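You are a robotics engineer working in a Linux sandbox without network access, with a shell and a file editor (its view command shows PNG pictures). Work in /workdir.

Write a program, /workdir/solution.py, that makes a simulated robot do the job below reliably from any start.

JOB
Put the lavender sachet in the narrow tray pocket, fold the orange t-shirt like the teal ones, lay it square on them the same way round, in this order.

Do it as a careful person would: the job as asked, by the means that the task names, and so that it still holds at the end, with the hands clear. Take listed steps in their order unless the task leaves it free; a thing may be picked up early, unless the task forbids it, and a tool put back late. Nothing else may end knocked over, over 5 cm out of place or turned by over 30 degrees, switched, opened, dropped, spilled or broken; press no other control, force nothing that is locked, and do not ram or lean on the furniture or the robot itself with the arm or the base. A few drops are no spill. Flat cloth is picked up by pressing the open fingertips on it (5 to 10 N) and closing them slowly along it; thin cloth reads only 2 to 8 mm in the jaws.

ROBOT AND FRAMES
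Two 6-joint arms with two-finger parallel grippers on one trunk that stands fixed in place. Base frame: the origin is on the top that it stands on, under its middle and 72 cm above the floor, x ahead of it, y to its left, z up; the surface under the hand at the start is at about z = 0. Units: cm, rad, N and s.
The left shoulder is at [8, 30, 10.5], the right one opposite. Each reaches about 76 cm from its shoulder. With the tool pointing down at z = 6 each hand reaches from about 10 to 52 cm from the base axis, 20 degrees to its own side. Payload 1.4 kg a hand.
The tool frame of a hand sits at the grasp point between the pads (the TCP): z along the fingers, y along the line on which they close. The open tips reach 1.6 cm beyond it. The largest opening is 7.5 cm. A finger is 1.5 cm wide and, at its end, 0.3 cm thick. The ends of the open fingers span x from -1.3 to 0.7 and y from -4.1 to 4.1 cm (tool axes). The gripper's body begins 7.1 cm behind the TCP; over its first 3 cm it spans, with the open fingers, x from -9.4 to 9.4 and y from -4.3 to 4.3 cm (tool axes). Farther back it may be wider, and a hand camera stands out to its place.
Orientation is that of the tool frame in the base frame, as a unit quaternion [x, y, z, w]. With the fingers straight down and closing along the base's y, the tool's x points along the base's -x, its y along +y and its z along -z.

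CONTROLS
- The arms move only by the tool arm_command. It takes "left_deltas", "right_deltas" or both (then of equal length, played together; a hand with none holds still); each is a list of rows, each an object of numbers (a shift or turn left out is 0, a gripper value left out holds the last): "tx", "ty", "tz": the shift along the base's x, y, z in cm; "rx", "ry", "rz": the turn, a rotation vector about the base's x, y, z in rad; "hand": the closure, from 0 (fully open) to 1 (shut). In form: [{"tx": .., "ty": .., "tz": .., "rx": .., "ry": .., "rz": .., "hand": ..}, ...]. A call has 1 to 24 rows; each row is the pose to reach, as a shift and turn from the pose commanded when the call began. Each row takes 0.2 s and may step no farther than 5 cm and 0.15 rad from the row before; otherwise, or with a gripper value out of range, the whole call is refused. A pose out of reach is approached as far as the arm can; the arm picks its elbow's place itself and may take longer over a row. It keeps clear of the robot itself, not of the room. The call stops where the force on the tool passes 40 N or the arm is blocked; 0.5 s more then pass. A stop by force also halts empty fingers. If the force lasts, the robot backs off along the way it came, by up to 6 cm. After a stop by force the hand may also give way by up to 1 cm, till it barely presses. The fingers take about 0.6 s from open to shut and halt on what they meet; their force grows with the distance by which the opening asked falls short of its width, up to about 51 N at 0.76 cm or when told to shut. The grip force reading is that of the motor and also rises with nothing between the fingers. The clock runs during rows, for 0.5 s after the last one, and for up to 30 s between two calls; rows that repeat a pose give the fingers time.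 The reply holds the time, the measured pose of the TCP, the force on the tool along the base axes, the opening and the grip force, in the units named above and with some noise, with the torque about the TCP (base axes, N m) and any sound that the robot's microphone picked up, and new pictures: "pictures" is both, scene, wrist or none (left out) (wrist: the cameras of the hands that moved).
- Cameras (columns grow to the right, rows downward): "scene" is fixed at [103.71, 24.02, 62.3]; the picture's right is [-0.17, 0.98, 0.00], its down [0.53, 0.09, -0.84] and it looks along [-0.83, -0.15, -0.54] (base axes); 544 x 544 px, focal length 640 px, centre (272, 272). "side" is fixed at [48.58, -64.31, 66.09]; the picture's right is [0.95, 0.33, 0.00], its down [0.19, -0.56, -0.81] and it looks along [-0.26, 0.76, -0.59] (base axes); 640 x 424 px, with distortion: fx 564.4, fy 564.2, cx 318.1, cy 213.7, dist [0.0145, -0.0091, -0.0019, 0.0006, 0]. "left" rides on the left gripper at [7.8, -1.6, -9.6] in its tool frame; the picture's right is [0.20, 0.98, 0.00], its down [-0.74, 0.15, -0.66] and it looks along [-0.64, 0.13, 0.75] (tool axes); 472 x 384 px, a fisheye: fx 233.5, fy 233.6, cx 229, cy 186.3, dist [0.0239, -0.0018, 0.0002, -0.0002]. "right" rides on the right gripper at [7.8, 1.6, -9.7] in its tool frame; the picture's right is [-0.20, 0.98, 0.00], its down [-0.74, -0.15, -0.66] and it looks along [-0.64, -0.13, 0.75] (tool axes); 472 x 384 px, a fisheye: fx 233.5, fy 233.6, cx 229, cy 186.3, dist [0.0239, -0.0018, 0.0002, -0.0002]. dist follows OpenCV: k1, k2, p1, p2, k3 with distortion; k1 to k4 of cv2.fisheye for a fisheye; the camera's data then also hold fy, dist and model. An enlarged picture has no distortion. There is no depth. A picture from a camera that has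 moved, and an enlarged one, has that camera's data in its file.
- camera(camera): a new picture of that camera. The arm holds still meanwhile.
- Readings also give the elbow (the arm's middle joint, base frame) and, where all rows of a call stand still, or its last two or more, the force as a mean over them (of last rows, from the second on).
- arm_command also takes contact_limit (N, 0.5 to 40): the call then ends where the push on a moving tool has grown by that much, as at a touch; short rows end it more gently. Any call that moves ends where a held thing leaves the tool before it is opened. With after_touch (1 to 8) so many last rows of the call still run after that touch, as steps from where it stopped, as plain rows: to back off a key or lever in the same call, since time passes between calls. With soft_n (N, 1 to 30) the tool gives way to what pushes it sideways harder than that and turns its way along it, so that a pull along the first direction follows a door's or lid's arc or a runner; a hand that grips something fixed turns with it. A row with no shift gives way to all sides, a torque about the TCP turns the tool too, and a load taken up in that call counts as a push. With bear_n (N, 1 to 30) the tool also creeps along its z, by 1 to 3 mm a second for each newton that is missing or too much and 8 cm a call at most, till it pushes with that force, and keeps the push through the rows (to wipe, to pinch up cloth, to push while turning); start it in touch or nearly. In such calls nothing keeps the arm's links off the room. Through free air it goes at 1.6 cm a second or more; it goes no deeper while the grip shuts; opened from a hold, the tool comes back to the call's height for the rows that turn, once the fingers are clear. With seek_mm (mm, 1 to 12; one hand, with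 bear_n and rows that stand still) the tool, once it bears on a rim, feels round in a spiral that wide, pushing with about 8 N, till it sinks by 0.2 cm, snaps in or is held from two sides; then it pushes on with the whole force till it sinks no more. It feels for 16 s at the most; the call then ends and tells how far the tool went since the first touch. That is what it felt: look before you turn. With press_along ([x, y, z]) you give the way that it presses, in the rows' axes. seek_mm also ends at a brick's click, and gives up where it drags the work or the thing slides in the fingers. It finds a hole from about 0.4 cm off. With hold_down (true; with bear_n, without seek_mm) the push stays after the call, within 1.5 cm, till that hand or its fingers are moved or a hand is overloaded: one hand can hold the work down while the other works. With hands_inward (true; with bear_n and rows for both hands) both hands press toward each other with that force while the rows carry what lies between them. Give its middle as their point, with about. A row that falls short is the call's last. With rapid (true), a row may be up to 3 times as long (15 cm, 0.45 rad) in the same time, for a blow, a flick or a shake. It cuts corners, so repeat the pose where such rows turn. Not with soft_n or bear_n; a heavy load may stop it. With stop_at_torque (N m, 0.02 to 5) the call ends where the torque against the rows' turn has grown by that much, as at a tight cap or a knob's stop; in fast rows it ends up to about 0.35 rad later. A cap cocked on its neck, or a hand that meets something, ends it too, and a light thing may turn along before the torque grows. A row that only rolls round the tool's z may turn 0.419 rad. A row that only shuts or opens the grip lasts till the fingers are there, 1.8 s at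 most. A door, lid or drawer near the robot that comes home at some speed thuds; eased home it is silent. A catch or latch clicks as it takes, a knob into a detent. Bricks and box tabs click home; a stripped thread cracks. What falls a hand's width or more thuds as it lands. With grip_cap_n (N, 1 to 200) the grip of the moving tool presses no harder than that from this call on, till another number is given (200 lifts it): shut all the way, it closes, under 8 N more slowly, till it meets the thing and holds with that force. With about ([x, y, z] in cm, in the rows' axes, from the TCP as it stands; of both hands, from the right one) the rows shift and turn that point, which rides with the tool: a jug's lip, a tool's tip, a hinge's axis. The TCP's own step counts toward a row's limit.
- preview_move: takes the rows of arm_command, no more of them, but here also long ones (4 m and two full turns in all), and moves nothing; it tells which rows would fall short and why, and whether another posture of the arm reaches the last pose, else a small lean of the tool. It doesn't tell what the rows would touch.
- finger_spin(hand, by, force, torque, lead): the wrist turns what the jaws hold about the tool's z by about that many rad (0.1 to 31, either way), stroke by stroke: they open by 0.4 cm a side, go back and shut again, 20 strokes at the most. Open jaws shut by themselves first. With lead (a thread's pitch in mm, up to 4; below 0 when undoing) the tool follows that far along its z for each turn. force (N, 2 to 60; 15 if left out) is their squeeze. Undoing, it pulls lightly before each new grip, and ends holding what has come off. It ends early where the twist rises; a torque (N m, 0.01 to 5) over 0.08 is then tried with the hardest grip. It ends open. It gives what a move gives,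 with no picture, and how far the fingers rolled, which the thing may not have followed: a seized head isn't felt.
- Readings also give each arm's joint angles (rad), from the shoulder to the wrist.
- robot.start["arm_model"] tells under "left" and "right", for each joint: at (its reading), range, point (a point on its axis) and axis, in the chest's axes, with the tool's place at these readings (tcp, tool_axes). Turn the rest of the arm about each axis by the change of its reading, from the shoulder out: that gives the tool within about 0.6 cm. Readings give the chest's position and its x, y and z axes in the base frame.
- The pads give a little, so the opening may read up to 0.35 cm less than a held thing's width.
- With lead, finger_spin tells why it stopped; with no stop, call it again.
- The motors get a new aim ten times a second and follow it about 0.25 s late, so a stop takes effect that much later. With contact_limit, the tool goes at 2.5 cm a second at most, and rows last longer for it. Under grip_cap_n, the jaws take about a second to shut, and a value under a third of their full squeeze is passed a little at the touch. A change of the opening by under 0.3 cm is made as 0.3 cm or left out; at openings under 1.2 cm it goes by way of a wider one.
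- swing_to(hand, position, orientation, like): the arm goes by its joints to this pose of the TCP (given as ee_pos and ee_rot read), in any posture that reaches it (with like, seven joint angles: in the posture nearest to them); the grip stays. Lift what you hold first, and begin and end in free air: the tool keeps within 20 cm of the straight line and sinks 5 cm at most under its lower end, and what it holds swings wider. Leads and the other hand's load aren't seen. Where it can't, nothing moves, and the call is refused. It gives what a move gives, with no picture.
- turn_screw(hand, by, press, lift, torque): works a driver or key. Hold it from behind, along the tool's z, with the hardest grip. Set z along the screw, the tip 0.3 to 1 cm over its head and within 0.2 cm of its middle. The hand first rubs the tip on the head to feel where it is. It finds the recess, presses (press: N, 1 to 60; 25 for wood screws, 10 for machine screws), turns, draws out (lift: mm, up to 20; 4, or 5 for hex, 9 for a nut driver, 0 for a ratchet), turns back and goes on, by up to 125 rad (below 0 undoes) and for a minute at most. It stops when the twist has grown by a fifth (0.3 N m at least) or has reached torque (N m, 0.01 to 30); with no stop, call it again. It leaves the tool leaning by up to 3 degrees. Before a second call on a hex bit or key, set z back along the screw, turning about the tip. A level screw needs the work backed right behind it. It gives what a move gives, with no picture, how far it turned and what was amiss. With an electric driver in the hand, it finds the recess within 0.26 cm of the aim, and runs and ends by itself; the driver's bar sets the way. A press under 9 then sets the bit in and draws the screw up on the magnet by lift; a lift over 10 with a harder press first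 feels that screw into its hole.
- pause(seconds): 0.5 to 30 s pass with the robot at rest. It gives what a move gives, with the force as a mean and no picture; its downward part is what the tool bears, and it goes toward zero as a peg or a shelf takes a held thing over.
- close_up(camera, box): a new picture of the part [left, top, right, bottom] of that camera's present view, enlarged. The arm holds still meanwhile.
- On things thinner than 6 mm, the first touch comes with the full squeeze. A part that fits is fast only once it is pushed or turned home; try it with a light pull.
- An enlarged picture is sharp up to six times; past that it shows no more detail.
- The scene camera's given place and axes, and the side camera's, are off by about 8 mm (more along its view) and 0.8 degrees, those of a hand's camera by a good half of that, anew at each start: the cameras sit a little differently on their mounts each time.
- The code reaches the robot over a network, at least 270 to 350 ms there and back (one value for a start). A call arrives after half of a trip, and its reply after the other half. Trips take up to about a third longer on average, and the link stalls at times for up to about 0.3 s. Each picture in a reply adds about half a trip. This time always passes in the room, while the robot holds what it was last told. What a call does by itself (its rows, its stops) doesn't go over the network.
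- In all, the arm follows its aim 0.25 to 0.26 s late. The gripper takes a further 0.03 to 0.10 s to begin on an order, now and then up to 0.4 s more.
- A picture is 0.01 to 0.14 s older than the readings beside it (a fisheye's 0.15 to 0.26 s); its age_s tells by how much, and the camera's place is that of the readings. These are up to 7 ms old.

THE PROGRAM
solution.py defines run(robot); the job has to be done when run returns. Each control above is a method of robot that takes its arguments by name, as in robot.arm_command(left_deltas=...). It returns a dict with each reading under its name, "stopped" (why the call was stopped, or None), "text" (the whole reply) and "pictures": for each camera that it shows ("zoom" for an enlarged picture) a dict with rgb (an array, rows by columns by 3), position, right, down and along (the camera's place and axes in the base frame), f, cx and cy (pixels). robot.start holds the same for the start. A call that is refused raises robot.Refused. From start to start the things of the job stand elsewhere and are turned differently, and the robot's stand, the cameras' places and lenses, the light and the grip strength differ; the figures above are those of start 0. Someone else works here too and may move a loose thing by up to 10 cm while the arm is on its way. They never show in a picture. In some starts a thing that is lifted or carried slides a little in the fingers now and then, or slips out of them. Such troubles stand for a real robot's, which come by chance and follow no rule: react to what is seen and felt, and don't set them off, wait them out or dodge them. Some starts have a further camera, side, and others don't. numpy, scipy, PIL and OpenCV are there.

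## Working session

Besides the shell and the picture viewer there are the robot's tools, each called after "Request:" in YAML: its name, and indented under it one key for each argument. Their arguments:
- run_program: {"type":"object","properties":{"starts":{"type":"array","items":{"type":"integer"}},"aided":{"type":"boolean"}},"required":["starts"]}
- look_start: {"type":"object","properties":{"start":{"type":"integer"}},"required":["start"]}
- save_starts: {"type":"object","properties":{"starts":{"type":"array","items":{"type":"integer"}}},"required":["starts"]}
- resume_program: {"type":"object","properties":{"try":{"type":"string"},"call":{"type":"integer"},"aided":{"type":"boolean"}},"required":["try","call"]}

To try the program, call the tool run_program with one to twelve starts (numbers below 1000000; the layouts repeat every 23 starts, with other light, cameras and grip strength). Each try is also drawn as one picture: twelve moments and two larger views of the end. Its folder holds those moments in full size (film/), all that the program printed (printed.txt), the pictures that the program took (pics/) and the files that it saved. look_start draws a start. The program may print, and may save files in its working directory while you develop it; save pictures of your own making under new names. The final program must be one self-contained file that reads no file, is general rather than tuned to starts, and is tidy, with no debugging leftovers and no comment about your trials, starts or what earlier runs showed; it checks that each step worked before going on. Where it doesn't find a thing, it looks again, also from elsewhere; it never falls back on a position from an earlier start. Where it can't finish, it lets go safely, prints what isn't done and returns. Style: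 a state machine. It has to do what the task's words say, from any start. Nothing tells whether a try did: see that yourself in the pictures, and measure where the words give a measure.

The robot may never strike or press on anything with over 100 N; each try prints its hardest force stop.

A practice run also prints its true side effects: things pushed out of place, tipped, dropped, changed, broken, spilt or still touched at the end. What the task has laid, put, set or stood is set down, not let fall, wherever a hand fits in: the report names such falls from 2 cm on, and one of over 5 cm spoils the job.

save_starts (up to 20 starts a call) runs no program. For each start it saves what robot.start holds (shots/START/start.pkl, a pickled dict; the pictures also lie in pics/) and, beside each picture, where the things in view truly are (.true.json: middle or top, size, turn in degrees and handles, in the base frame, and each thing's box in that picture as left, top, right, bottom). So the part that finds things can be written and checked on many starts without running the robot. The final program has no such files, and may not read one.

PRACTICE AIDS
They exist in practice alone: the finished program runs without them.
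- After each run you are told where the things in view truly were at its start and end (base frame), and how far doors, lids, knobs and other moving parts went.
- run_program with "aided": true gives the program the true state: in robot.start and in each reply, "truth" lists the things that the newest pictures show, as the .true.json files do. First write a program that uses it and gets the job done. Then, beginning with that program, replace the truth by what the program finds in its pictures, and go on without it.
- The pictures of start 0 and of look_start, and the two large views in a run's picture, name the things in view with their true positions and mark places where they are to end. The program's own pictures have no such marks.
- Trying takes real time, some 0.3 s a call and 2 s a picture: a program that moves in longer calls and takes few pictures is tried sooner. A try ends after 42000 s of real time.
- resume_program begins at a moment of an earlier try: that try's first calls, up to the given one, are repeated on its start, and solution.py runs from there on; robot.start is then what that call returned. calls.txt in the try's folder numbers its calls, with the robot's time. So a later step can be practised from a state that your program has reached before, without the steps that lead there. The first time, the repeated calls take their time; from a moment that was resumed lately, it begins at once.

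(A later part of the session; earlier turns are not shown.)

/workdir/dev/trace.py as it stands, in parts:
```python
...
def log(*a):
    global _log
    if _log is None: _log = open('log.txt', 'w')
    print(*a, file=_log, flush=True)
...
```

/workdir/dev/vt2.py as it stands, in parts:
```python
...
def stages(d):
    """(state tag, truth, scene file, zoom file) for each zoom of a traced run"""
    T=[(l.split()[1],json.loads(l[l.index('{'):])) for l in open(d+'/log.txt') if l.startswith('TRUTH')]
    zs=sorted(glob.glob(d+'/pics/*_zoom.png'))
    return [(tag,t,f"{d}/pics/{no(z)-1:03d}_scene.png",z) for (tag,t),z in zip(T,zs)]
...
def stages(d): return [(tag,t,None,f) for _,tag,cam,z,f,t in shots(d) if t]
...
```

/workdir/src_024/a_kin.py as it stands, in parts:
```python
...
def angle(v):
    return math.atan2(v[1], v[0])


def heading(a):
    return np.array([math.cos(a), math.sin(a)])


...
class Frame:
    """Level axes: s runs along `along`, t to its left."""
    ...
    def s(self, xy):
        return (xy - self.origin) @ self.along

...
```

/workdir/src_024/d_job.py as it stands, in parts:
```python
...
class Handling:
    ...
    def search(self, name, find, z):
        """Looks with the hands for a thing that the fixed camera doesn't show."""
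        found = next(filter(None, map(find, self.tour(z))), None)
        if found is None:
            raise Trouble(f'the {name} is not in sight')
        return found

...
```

View /tmp/a.png

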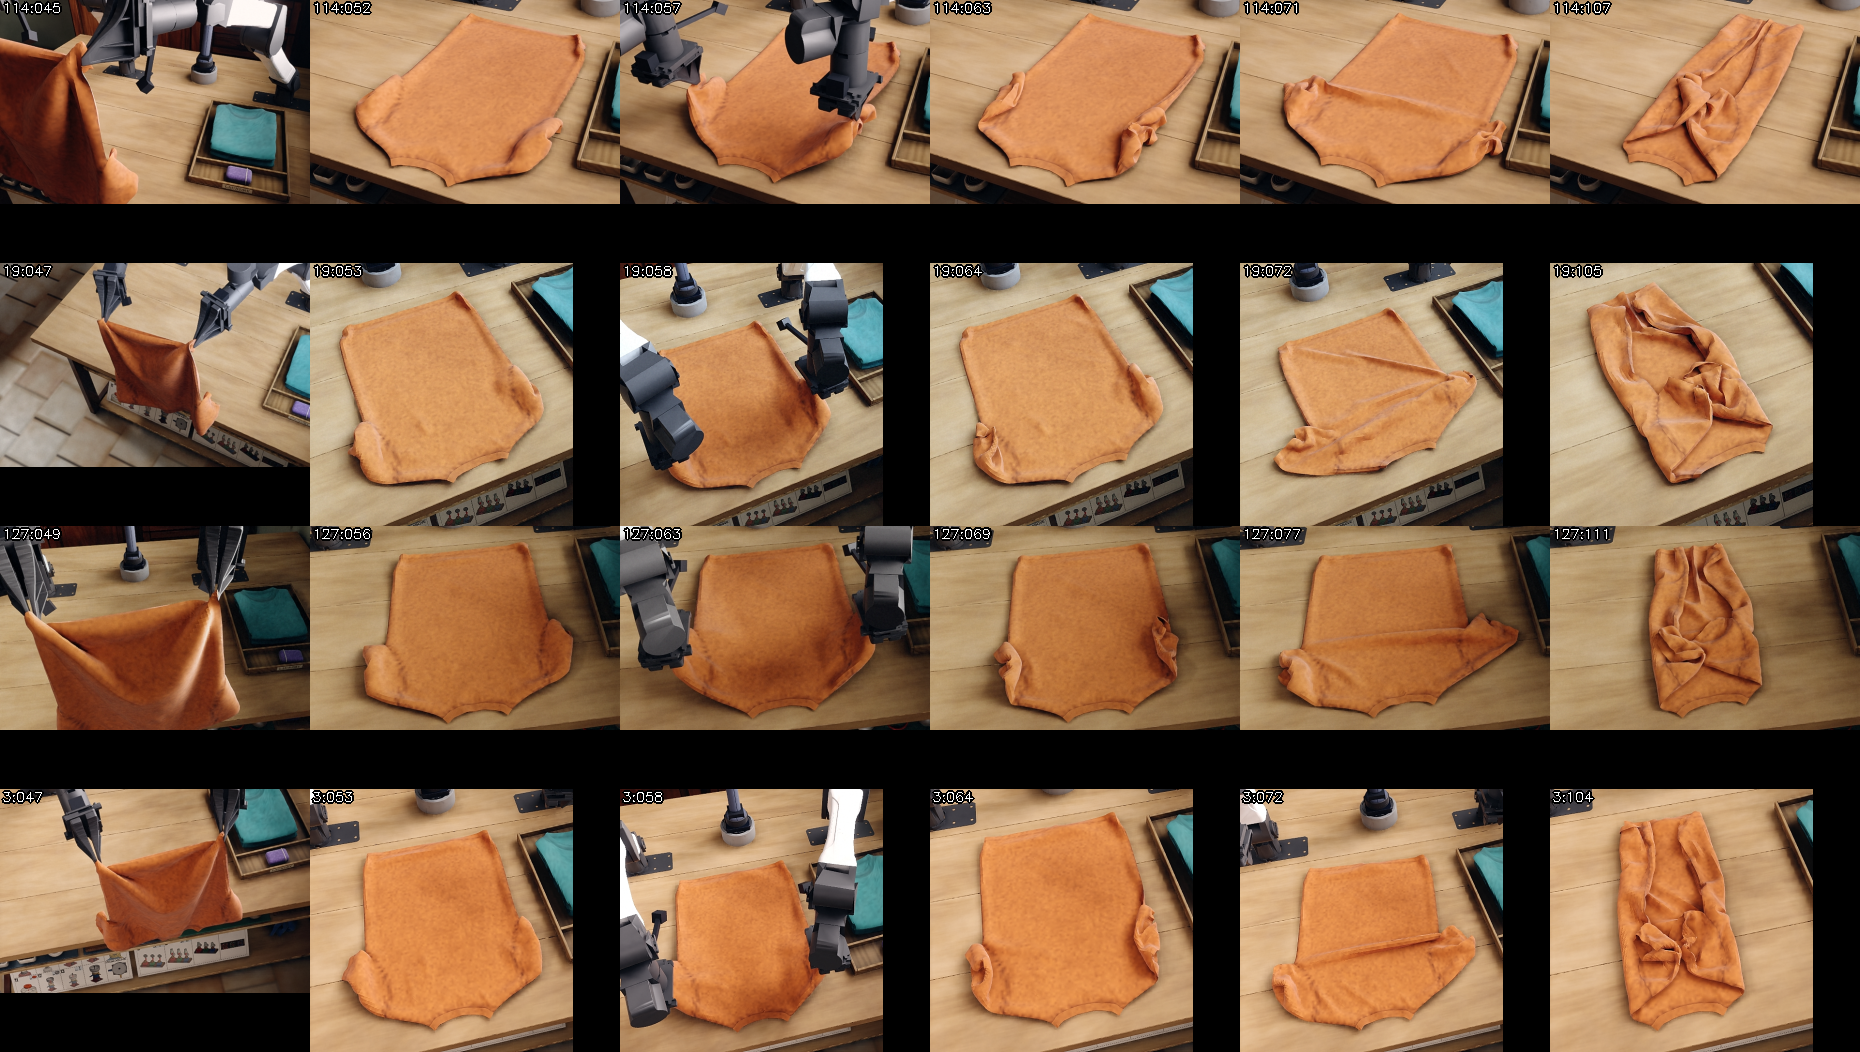

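```bash
cd /workdir && cat > pk2.py <<'EOF'
"""pk2.py run starts: compact transfer analysis"""
exec(open('/workdir/dev/vt2.py').read())
R=lambda v:np.round(np.array(v,float),1).tolist()
def geo(f,s):
    q=np.array(s['corners']+s['own_corners'][:2]+[s['neck']]); c=np.c_[f.s(q[:,:2]),f.t(q[:,:2]),q[:,2]]; b=c[:4]; o=np.argsort(b[:,0]); nr,fr=b[o[:2]],b[o[2:]]; nr,fr=nr[np.argsort(-nr[:,1])],fr[np.argsort(-fr[:,1])]
    return dict(far=fr[:,0].mean(),neck=c[6,0],nt=c[6,1],ft=fr[:,1].mean(),yaw=math.degrees(math.atan2(fr[1,0]-fr[0,0],fr[0,1]-fr[1,1])),ax=math.degrees(angle(fr.mean(0)-c[6])),w=fr[0,1]-fr[1,1],wn=nr[0,1]-nr[1,1],hem=c[4:6,0].mean(),top=s['top_z'],nr=nr,fr=fr)
if __name__=='__main__':
  run=sys.argv[1]
  for n in map(int,sys.argv[2:]):
    d=f'runs/{run}_start{n}'; L=open(d+'/log.txt').read().splitlines(); E=json.loads([l for l in L if l.startswith('END')][-1][4:])
    i=[k for k,l in enumerate(L) if l.startswith('STATE stack')]
    if not i: continue
    i=i[-1]; fr=eval(L[i].split('frame')[1]); S=Frame(fr[:2],heading(math.radians(fr[2])))
    t=max((t for t in E if 'teal' in t['name']),key=lambda t:t['centre'][2]); P=Frame(t['centre'][:2],heading(math.radians(t['yaw']-90)))
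    st=stages(d); a=geo(S,[x for x in st if x[0]=='check_fold'][-1][1]); e=[x for x in st if x[0]=='end']
    if not e: continue
    b=geo(P,e[0][1]); ex=eval([l for l in L[i:] if 'extents' in l][0].split('extents')[1])
    W=[l for l in L[i:] if l.startswith('[') and 'l cmd' in l and 'r cmd' in l and re.search(r'w[01]\.\d+ r',l)][:5]
    H=lambda l,f,k='at':np.array([[f.s(np.array(eval(p))[:2]),f.t(np.array(eval(p))[:2]),eval(p)[2]] for p in re.findall(k+r'(\[.*?\])',l)])
    h0,h1,c1=H(W[0],S),H(W[-1],P),H(W[-1],P,'cmd'); hy=lambda h:math.degrees(math.atan2(h[1,0]-h[0,0],h[0,1]-h[1,1]))
    F=[eval(l.split('FOLD')[1].split('expected')[0]) for l in L[i:] if 'FOLD' in l]
    pe=re.search(r's (\S+)',[l for l in L if 'PILE err' in l][-1])[1]
    print(f"{n:3d} table neck{a['neck']:5.1f} far{a['far']:5.1f} hem{a['hem']:4.1f} n2f{a['far']-a['neck']:5.1f} w{a['w']:5.1f}/{a['wn']:4.1f} top{a['top']} yaw{a['yaw']:3.0f} ax{a['ax']:3.0f} | seen{ex[0]:5.1f}{ex[1]:5.1f} pile{pe:>5} hands {h0[:,0].mean():.1f}>{h1[:,0].mean():.1f}(cmd{c1[:,0].mean():.1f}) t{h1[:,1].mean():.1f} yaw{hy(h0):.0f}>{hy(h1):.0f} FOLD{[f and round(f[1]) for f in F]} | end neck{b['neck']:5.1f} far{b['far']:5.1f} n2f{b['far']-b['neck']:5.1f} ctr{(b['far']+b['neck']-.2)/2:5.1f} t{b['nt']:5.1f}{b['ft']:5.1f} w{b['w']:5.1f}/{b['wn']:4.1f} yaw{b['yaw']:3.0f} ax{b['ax']:3.0f} top{b['top']}")
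EOF
python pk2.py 024 7 147 21 114 9 15 19 111 127 3 18; echo; python pk2.py 023 7 10 15 19 6 114 111 3 127
```

```text
  7 table neck -3.7 far 18.2 hem 2.6 n2f 21.9 w 19.7/16.2 top4.2 yaw -0 ax  3 | seen -4.4 19.1 pile -0.5 hands 4.4>-2.1(cmd-2.3) t0.5 yaw-4>1 FOLD[-6, -3, 2] | end neck-10.8 far 10.2 n2f 20.9 ctr -0.4 t -2.7  0.8 w 19.8/17.0 yaw  7 ax  9 top9.4
147 table neck -3.8 far 16.0 hem 0.0 n2f 19.8 w 19.8/16.2 top4.5 yaw  5 ax  1 | seen -3.6 17.6 pile -0.6 hands 4.7>-1.6(cmd-1.8) t0.4 yaw0>-7 FOLD[4, -2, -3] | end neck-10.9 far  8.4 n2f 19.3 ctr -1.3 t  1.3  0.3 w 20.4/17.7 yaw  1 ax -3 top9.6
 21 table neck -6.8 far 15.4 hem 1.6 n2f 22.2 w 19.4/14.3 top4.1 yaw  1 ax -0 | seen -7.1 16.7 pile  0.4 hands 4.4>0.9(cmd0.6) t-0.2 yaw-5>-12 FOLD[9, 0, -6] | end neck -3.5 far  9.9 n2f 13.4 ctr  3.1 t  1.2 -0.5 w 18.1/17.1 yaw -5 ax -7 top10.7
114 table neck -1.8 far 19.2 hem 1.9 n2f 21.0 w 20.1/16.6 top3.7 yaw  0 ax -0 | seen -1.9 20.8 pile  0.4 hands 4.8>-2.9(cmd-3.1) t-0.2 yaw2>-2 FOLD[-1, 0, -1] | end neck-10.7 far  9.4 n2f 20.1 ctr -0.7 t  0.5 -0.0 w 20.5/16.6 yaw -1 ax -2 top9.3
  9 table neck -2.8 far 17.1 hem 0.1 n2f 19.9 w 18.4/15.9 top5.7 yaw  0 ax  2 | seen -3.8 20.0 pile -0.5 hands 4.5>-3.0(cmd-3.2) t0.1 yaw0>-1 FOLD[0, 7, 5] | end neck-11.0 far  8.3 n2f 19.3 ctr -1.4 t  0.3 -1.2 w 18.3/13.4 yaw -8 ax -5 top10.2
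 15 table neck -3.4 far 17.7 hem 1.6 n2f 21.1 w 20.2/14.8 top4.5 yaw -4 ax -2 | seen -2.2 19.0 pile  0.0 hands 4.5>-1.7(cmd-2.1) t-0.3 yaw2>-1 FOLD[-3, 4, 1] | end neck-11.5 far  8.8 n2f 20.3 ctr -1.4 t  0.0  0.7 w 19.3/15.6 yaw  0 ax  2 top9.8
 19 table neck -2.8 far 16.7 hem 2.6 n2f 19.5 w 21.5/17.5 top5.1 yaw  2 ax  1 | seen -3.9 18.0 pile -0.8 hands 4.7>-1.9(cmd-2.3) t-0.3 yaw-2>-4 FOLD[0, 1, -2] | end neck-10.2 far  8.5 n2f 18.8 ctr -0.9 t  0.0  0.7 w 20.4/14.2 yaw  2 ax  2 top10.6
111 table neck -4.1 far 17.8 hem 2.2 n2f 21.9 w 18.7/15.4 top4.1 yaw  3 ax  1 | seen -2.8 19.8 pile -0.3 hands 4.7>-2.3(cmd-2.6) t-0.5 yaw-1>-6 FOLD[1, 3, 4] | end neck -9.0 far  9.2 n2f 18.2 ctr -0.0 t  0.2 -0.9 w 18.7/15.1 yaw -4 ax -3 top9.7
127 table neck -5.9 far 16.6 hem 3.0 n2f 22.5 w 19.6/16.6 top4.3 yaw  0 ax -2 | seen -4.9 17.8 pile -0.0 hands 4.6>-0.8(cmd-1.1) t0.6 yaw1>-7 FOLD[4, 3, -5] | end neck -3.4 far  9.6 n2f 13.0 ctr  3.0 t  1.0 -0.3 w 19.6/16.9 yaw -6 ax -6 top9.5
  3 table neck -2.0 far 17.8 hem 1.3 n2f 19.8 w 20.1/17.1 top5.4 yaw  4 ax  2 | seen -1.9 18.4 pile  0.2 hands 4.8>-1.9(cmd-2.3) t0.5 yaw-1>-3 FOLD[-1, 0, 0] | end neck -9.9 far  9.8 n2f 19.7 ctr -0.2 t -0.1  0.1 w 20.3/14.4 yaw  1 ax  1 top9.9
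 18 table neck -3.1 far 18.7 hem 2.8 n2f 21.8 w 18.1/16.4 top4.3 yaw -1 ax -0 | seen -3.4 19.6 pile -0.3 hands 4.7>-2.3(cmd-2.5) t0.1 yaw3>-1 FOLD[-1, -3, -3] | end neck-10.7 far 10.3 n2f 21.0 ctr -0.3 t -0.2  0.4 w 18.4/17.4 yaw -1 ax  1 top8.7

  7 table neck -2.8 far 17.2 hem 0.8 n2f 20.0 w 17.7/17.7 top4.0 yaw  2 ax  5 | seen -5.2 17.5 pile -0.4 hands 4.5>0.1(cmd-0.1) t1.0 yaw-1>-6 FOLD[1, 0, 0] | end neck -7.5 far 11.9 n2f 19.4 ctr  2.1 t -0.9  0.8 w 17.7/17.5 yaw  2 ax  5 top9.2
 10 table neck -1.5 far 18.4 hem 0.1 n2f 19.9 w 17.7/16.6 top3.7 yaw  1 ax -3 | seen -2.9 18.7 pile -0.3 hands 4.5>-1.5(cmd-1.7) t0.1 yaw-0>-5 FOLD[0, 0, 0] | end neck -8.7 far 10.6 n2f 19.3 ctr  0.8 t -0.5 -0.5 w 17.7/17.0 yaw  0 ax  0 top8.7
 15 table neck -1.3 far 19.2 hem 1.9 n2f 20.5 w 20.0/19.9 top3.6 yaw  0 ax -2 | seen -0.5 20.0 pile  0.7 hands 4.8>-2.1(cmd-2.5) t0.5 yaw-1>-7 FOLD[5, 3, -1] | end neck -9.7 far  9.9 n2f 19.6 ctr  0.0 t  2.1  1.2 w 19.9/17.9 yaw -0 ax -2 top9.3
 19 table neck -2.6 far 18.7 hem 1.9 n2f 21.3 w 19.0/15.0 top4.0 yaw  3 ax  3 | seen -4.2 18.9 pile -0.7 hands 4.8>0.2(cmd0.0) t2.8 yaw-0>-16 FOLD[16, 14, 14] | end neck -8.6 far 12.4 n2f 21.0 ctr  1.8 t  0.7  1.0 w 18.9/14.7 yaw  7 ax  1 top10.2
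  6 table neck -2.0 far 18.3 hem 1.3 n2f 20.3 w 18.4/17.2 top4.5 yaw -0 ax  1 | seen -3.9 18.9 pile -0.4 hands 4.5>-1.0(cmd-1.3) t0.1 yaw0>-4 FOLD[0, 0, -2] | end neck -8.3 far 11.2 n2f 19.5 ctr  1.4 t  1.0  0.3 w 18.7/13.9 yaw -2 ax -2 top9.2
114 table neck -0.7 far 17.3 hem 0.6 n2f 17.9 w 20.1/17.7 top4.1 yaw -3 ax  1 | seen -2.6 19.0 pile  0.4 hands 4.9>-1.1(cmd-1.4) t0.3 yaw3>-4 FOLD[0, -4, -3] | end neck -7.4 far  9.5 n2f 17.0 ctr  0.9 t  1.0  1.0 w 19.7/18.8 yaw  0 ax  0 top9.7
111 table neck -0.8 far 18.8 hem-0.1 n2f 19.6 w 18.4/17.4 top4.3 yaw -1 ax -1 | seen -1.2 20.4 pile -0.5 hands 4.6>-2.3(cmd-2.6) t1.4 yaw-2>-11 FOLD[7, 2, 4] | end neck -9.4 far  9.7 n2f 19.1 ctr  0.0 t  0.2  0.3 w 18.6/16.3 yaw  1 ax  0 top9.5
  3 table neck -2.8 far 18.1 hem 1.3 n2f 20.9 w 21.3/19.7 top3.7 yaw  1 ax  3 | seen -1.9 19.4 pile  0.0 hands 4.5>-1.8(cmd-2.1) t0.9 yaw-1>-5 FOLD[2, -1, 0] | end neck -8.7 far 10.2 n2f 19.0 ctr  0.6 t -0.4  0.3 w 21.1/17.1 yaw  3 ax  2 top9.5
127 table neck -2.8 far 17.5 hem 1.4 n2f 20.3 w 18.7/15.8 top4.1 yaw  0 ax  3 | seen -3.0 18.7 pile -0.0 hands 4.7>-1.2(cmd-1.4) t1.1 yaw0>-8 FOLD[5, 0, -2] | end neck -8.5 far 10.4 n2f 18.9 ctr  0.9 t  0.8 -0.1 w 18.8/14.7 yaw -3 ax -3 top9.7
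```

```bash
cd /workdir && ls runs && wc -l src/*.py dev/v024.py dev/trace.py
```

```text
003_start0
004_start0
005_start1
005_start12
005_start3
005_start4
006_start0
006_start1
006_start10
006_start11
006_start12
006_start14
006_start20
006_start3
006_start4
006_start5
006_start6
006_start8
007_start0
007_start23
008_start0
008_start15
008_start8
009_start11
009_start21
009_start7
010_start0
010_start1
010_start10
010_start11
010_start12
010_start14
010_start20
010_start3
010_start4
010_start5
010_start6
010_start8
011_start0
011_start1
011_start10
011_start11
011_start2
011_start3
011_start4
011_start5
011_start6
011_start7
011_start8
011_start9
012_start0
012_start1
012_start10
012_start12
012_start14
012_start15
012_start2
012_start20
012_start3
012_start4
012_start5
012_start8
013_start0
013_start1
013_start10
013_start12
013_start14
013_start15
013_start2
013_start20
013_start3
013_start4
013_start5
013_start8
014_start0
014_start1
014_start10
014_start12
014_start14
014_start15
014_start2
014_start20
014_start3
014_start4
014_start5
014_start8
015_start0
015_start1
015_start10
015_start12
015_start14
015_start15
015_start2
015_start20
015_start3
015_start4
015_start5
015_start8
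016_start11
016_start13
016_start14
016_start16
016_start17
016_start18
016_start19
016_start21
016_start22
016_start6
016_start7
016_start9
017_start1
017_start15
017_start16
017_start17
017_start18
017_start19
017_start21
017_start22
017_start5
017_start6
017_start7
017_start9
018_start1
018_start10
018_start13
018_start15
018_start17
018_start19
018_start2
018_start21
018_start22
018_start6
018_start7
018_start9
020_start102
020_start111
020_start15
023_start10
023_start111
023_start114
023_start127
023_start147
023_start15
023_start19
023_start2
023_start21
023_start3
023_start6
023_start7
024_start111
024_start114
024_start127
024_start147
024_start15
024_start18
024_start19
024_start2
024_start21
024_start3
024_start7
024_start9
  267 src/a_kin.py
  104 src/b_arms.py
  319 src/c_see.py
  622 src/d_job.py
   77 dev/v024.py
  152 dev/trace.py
 1541 total
```

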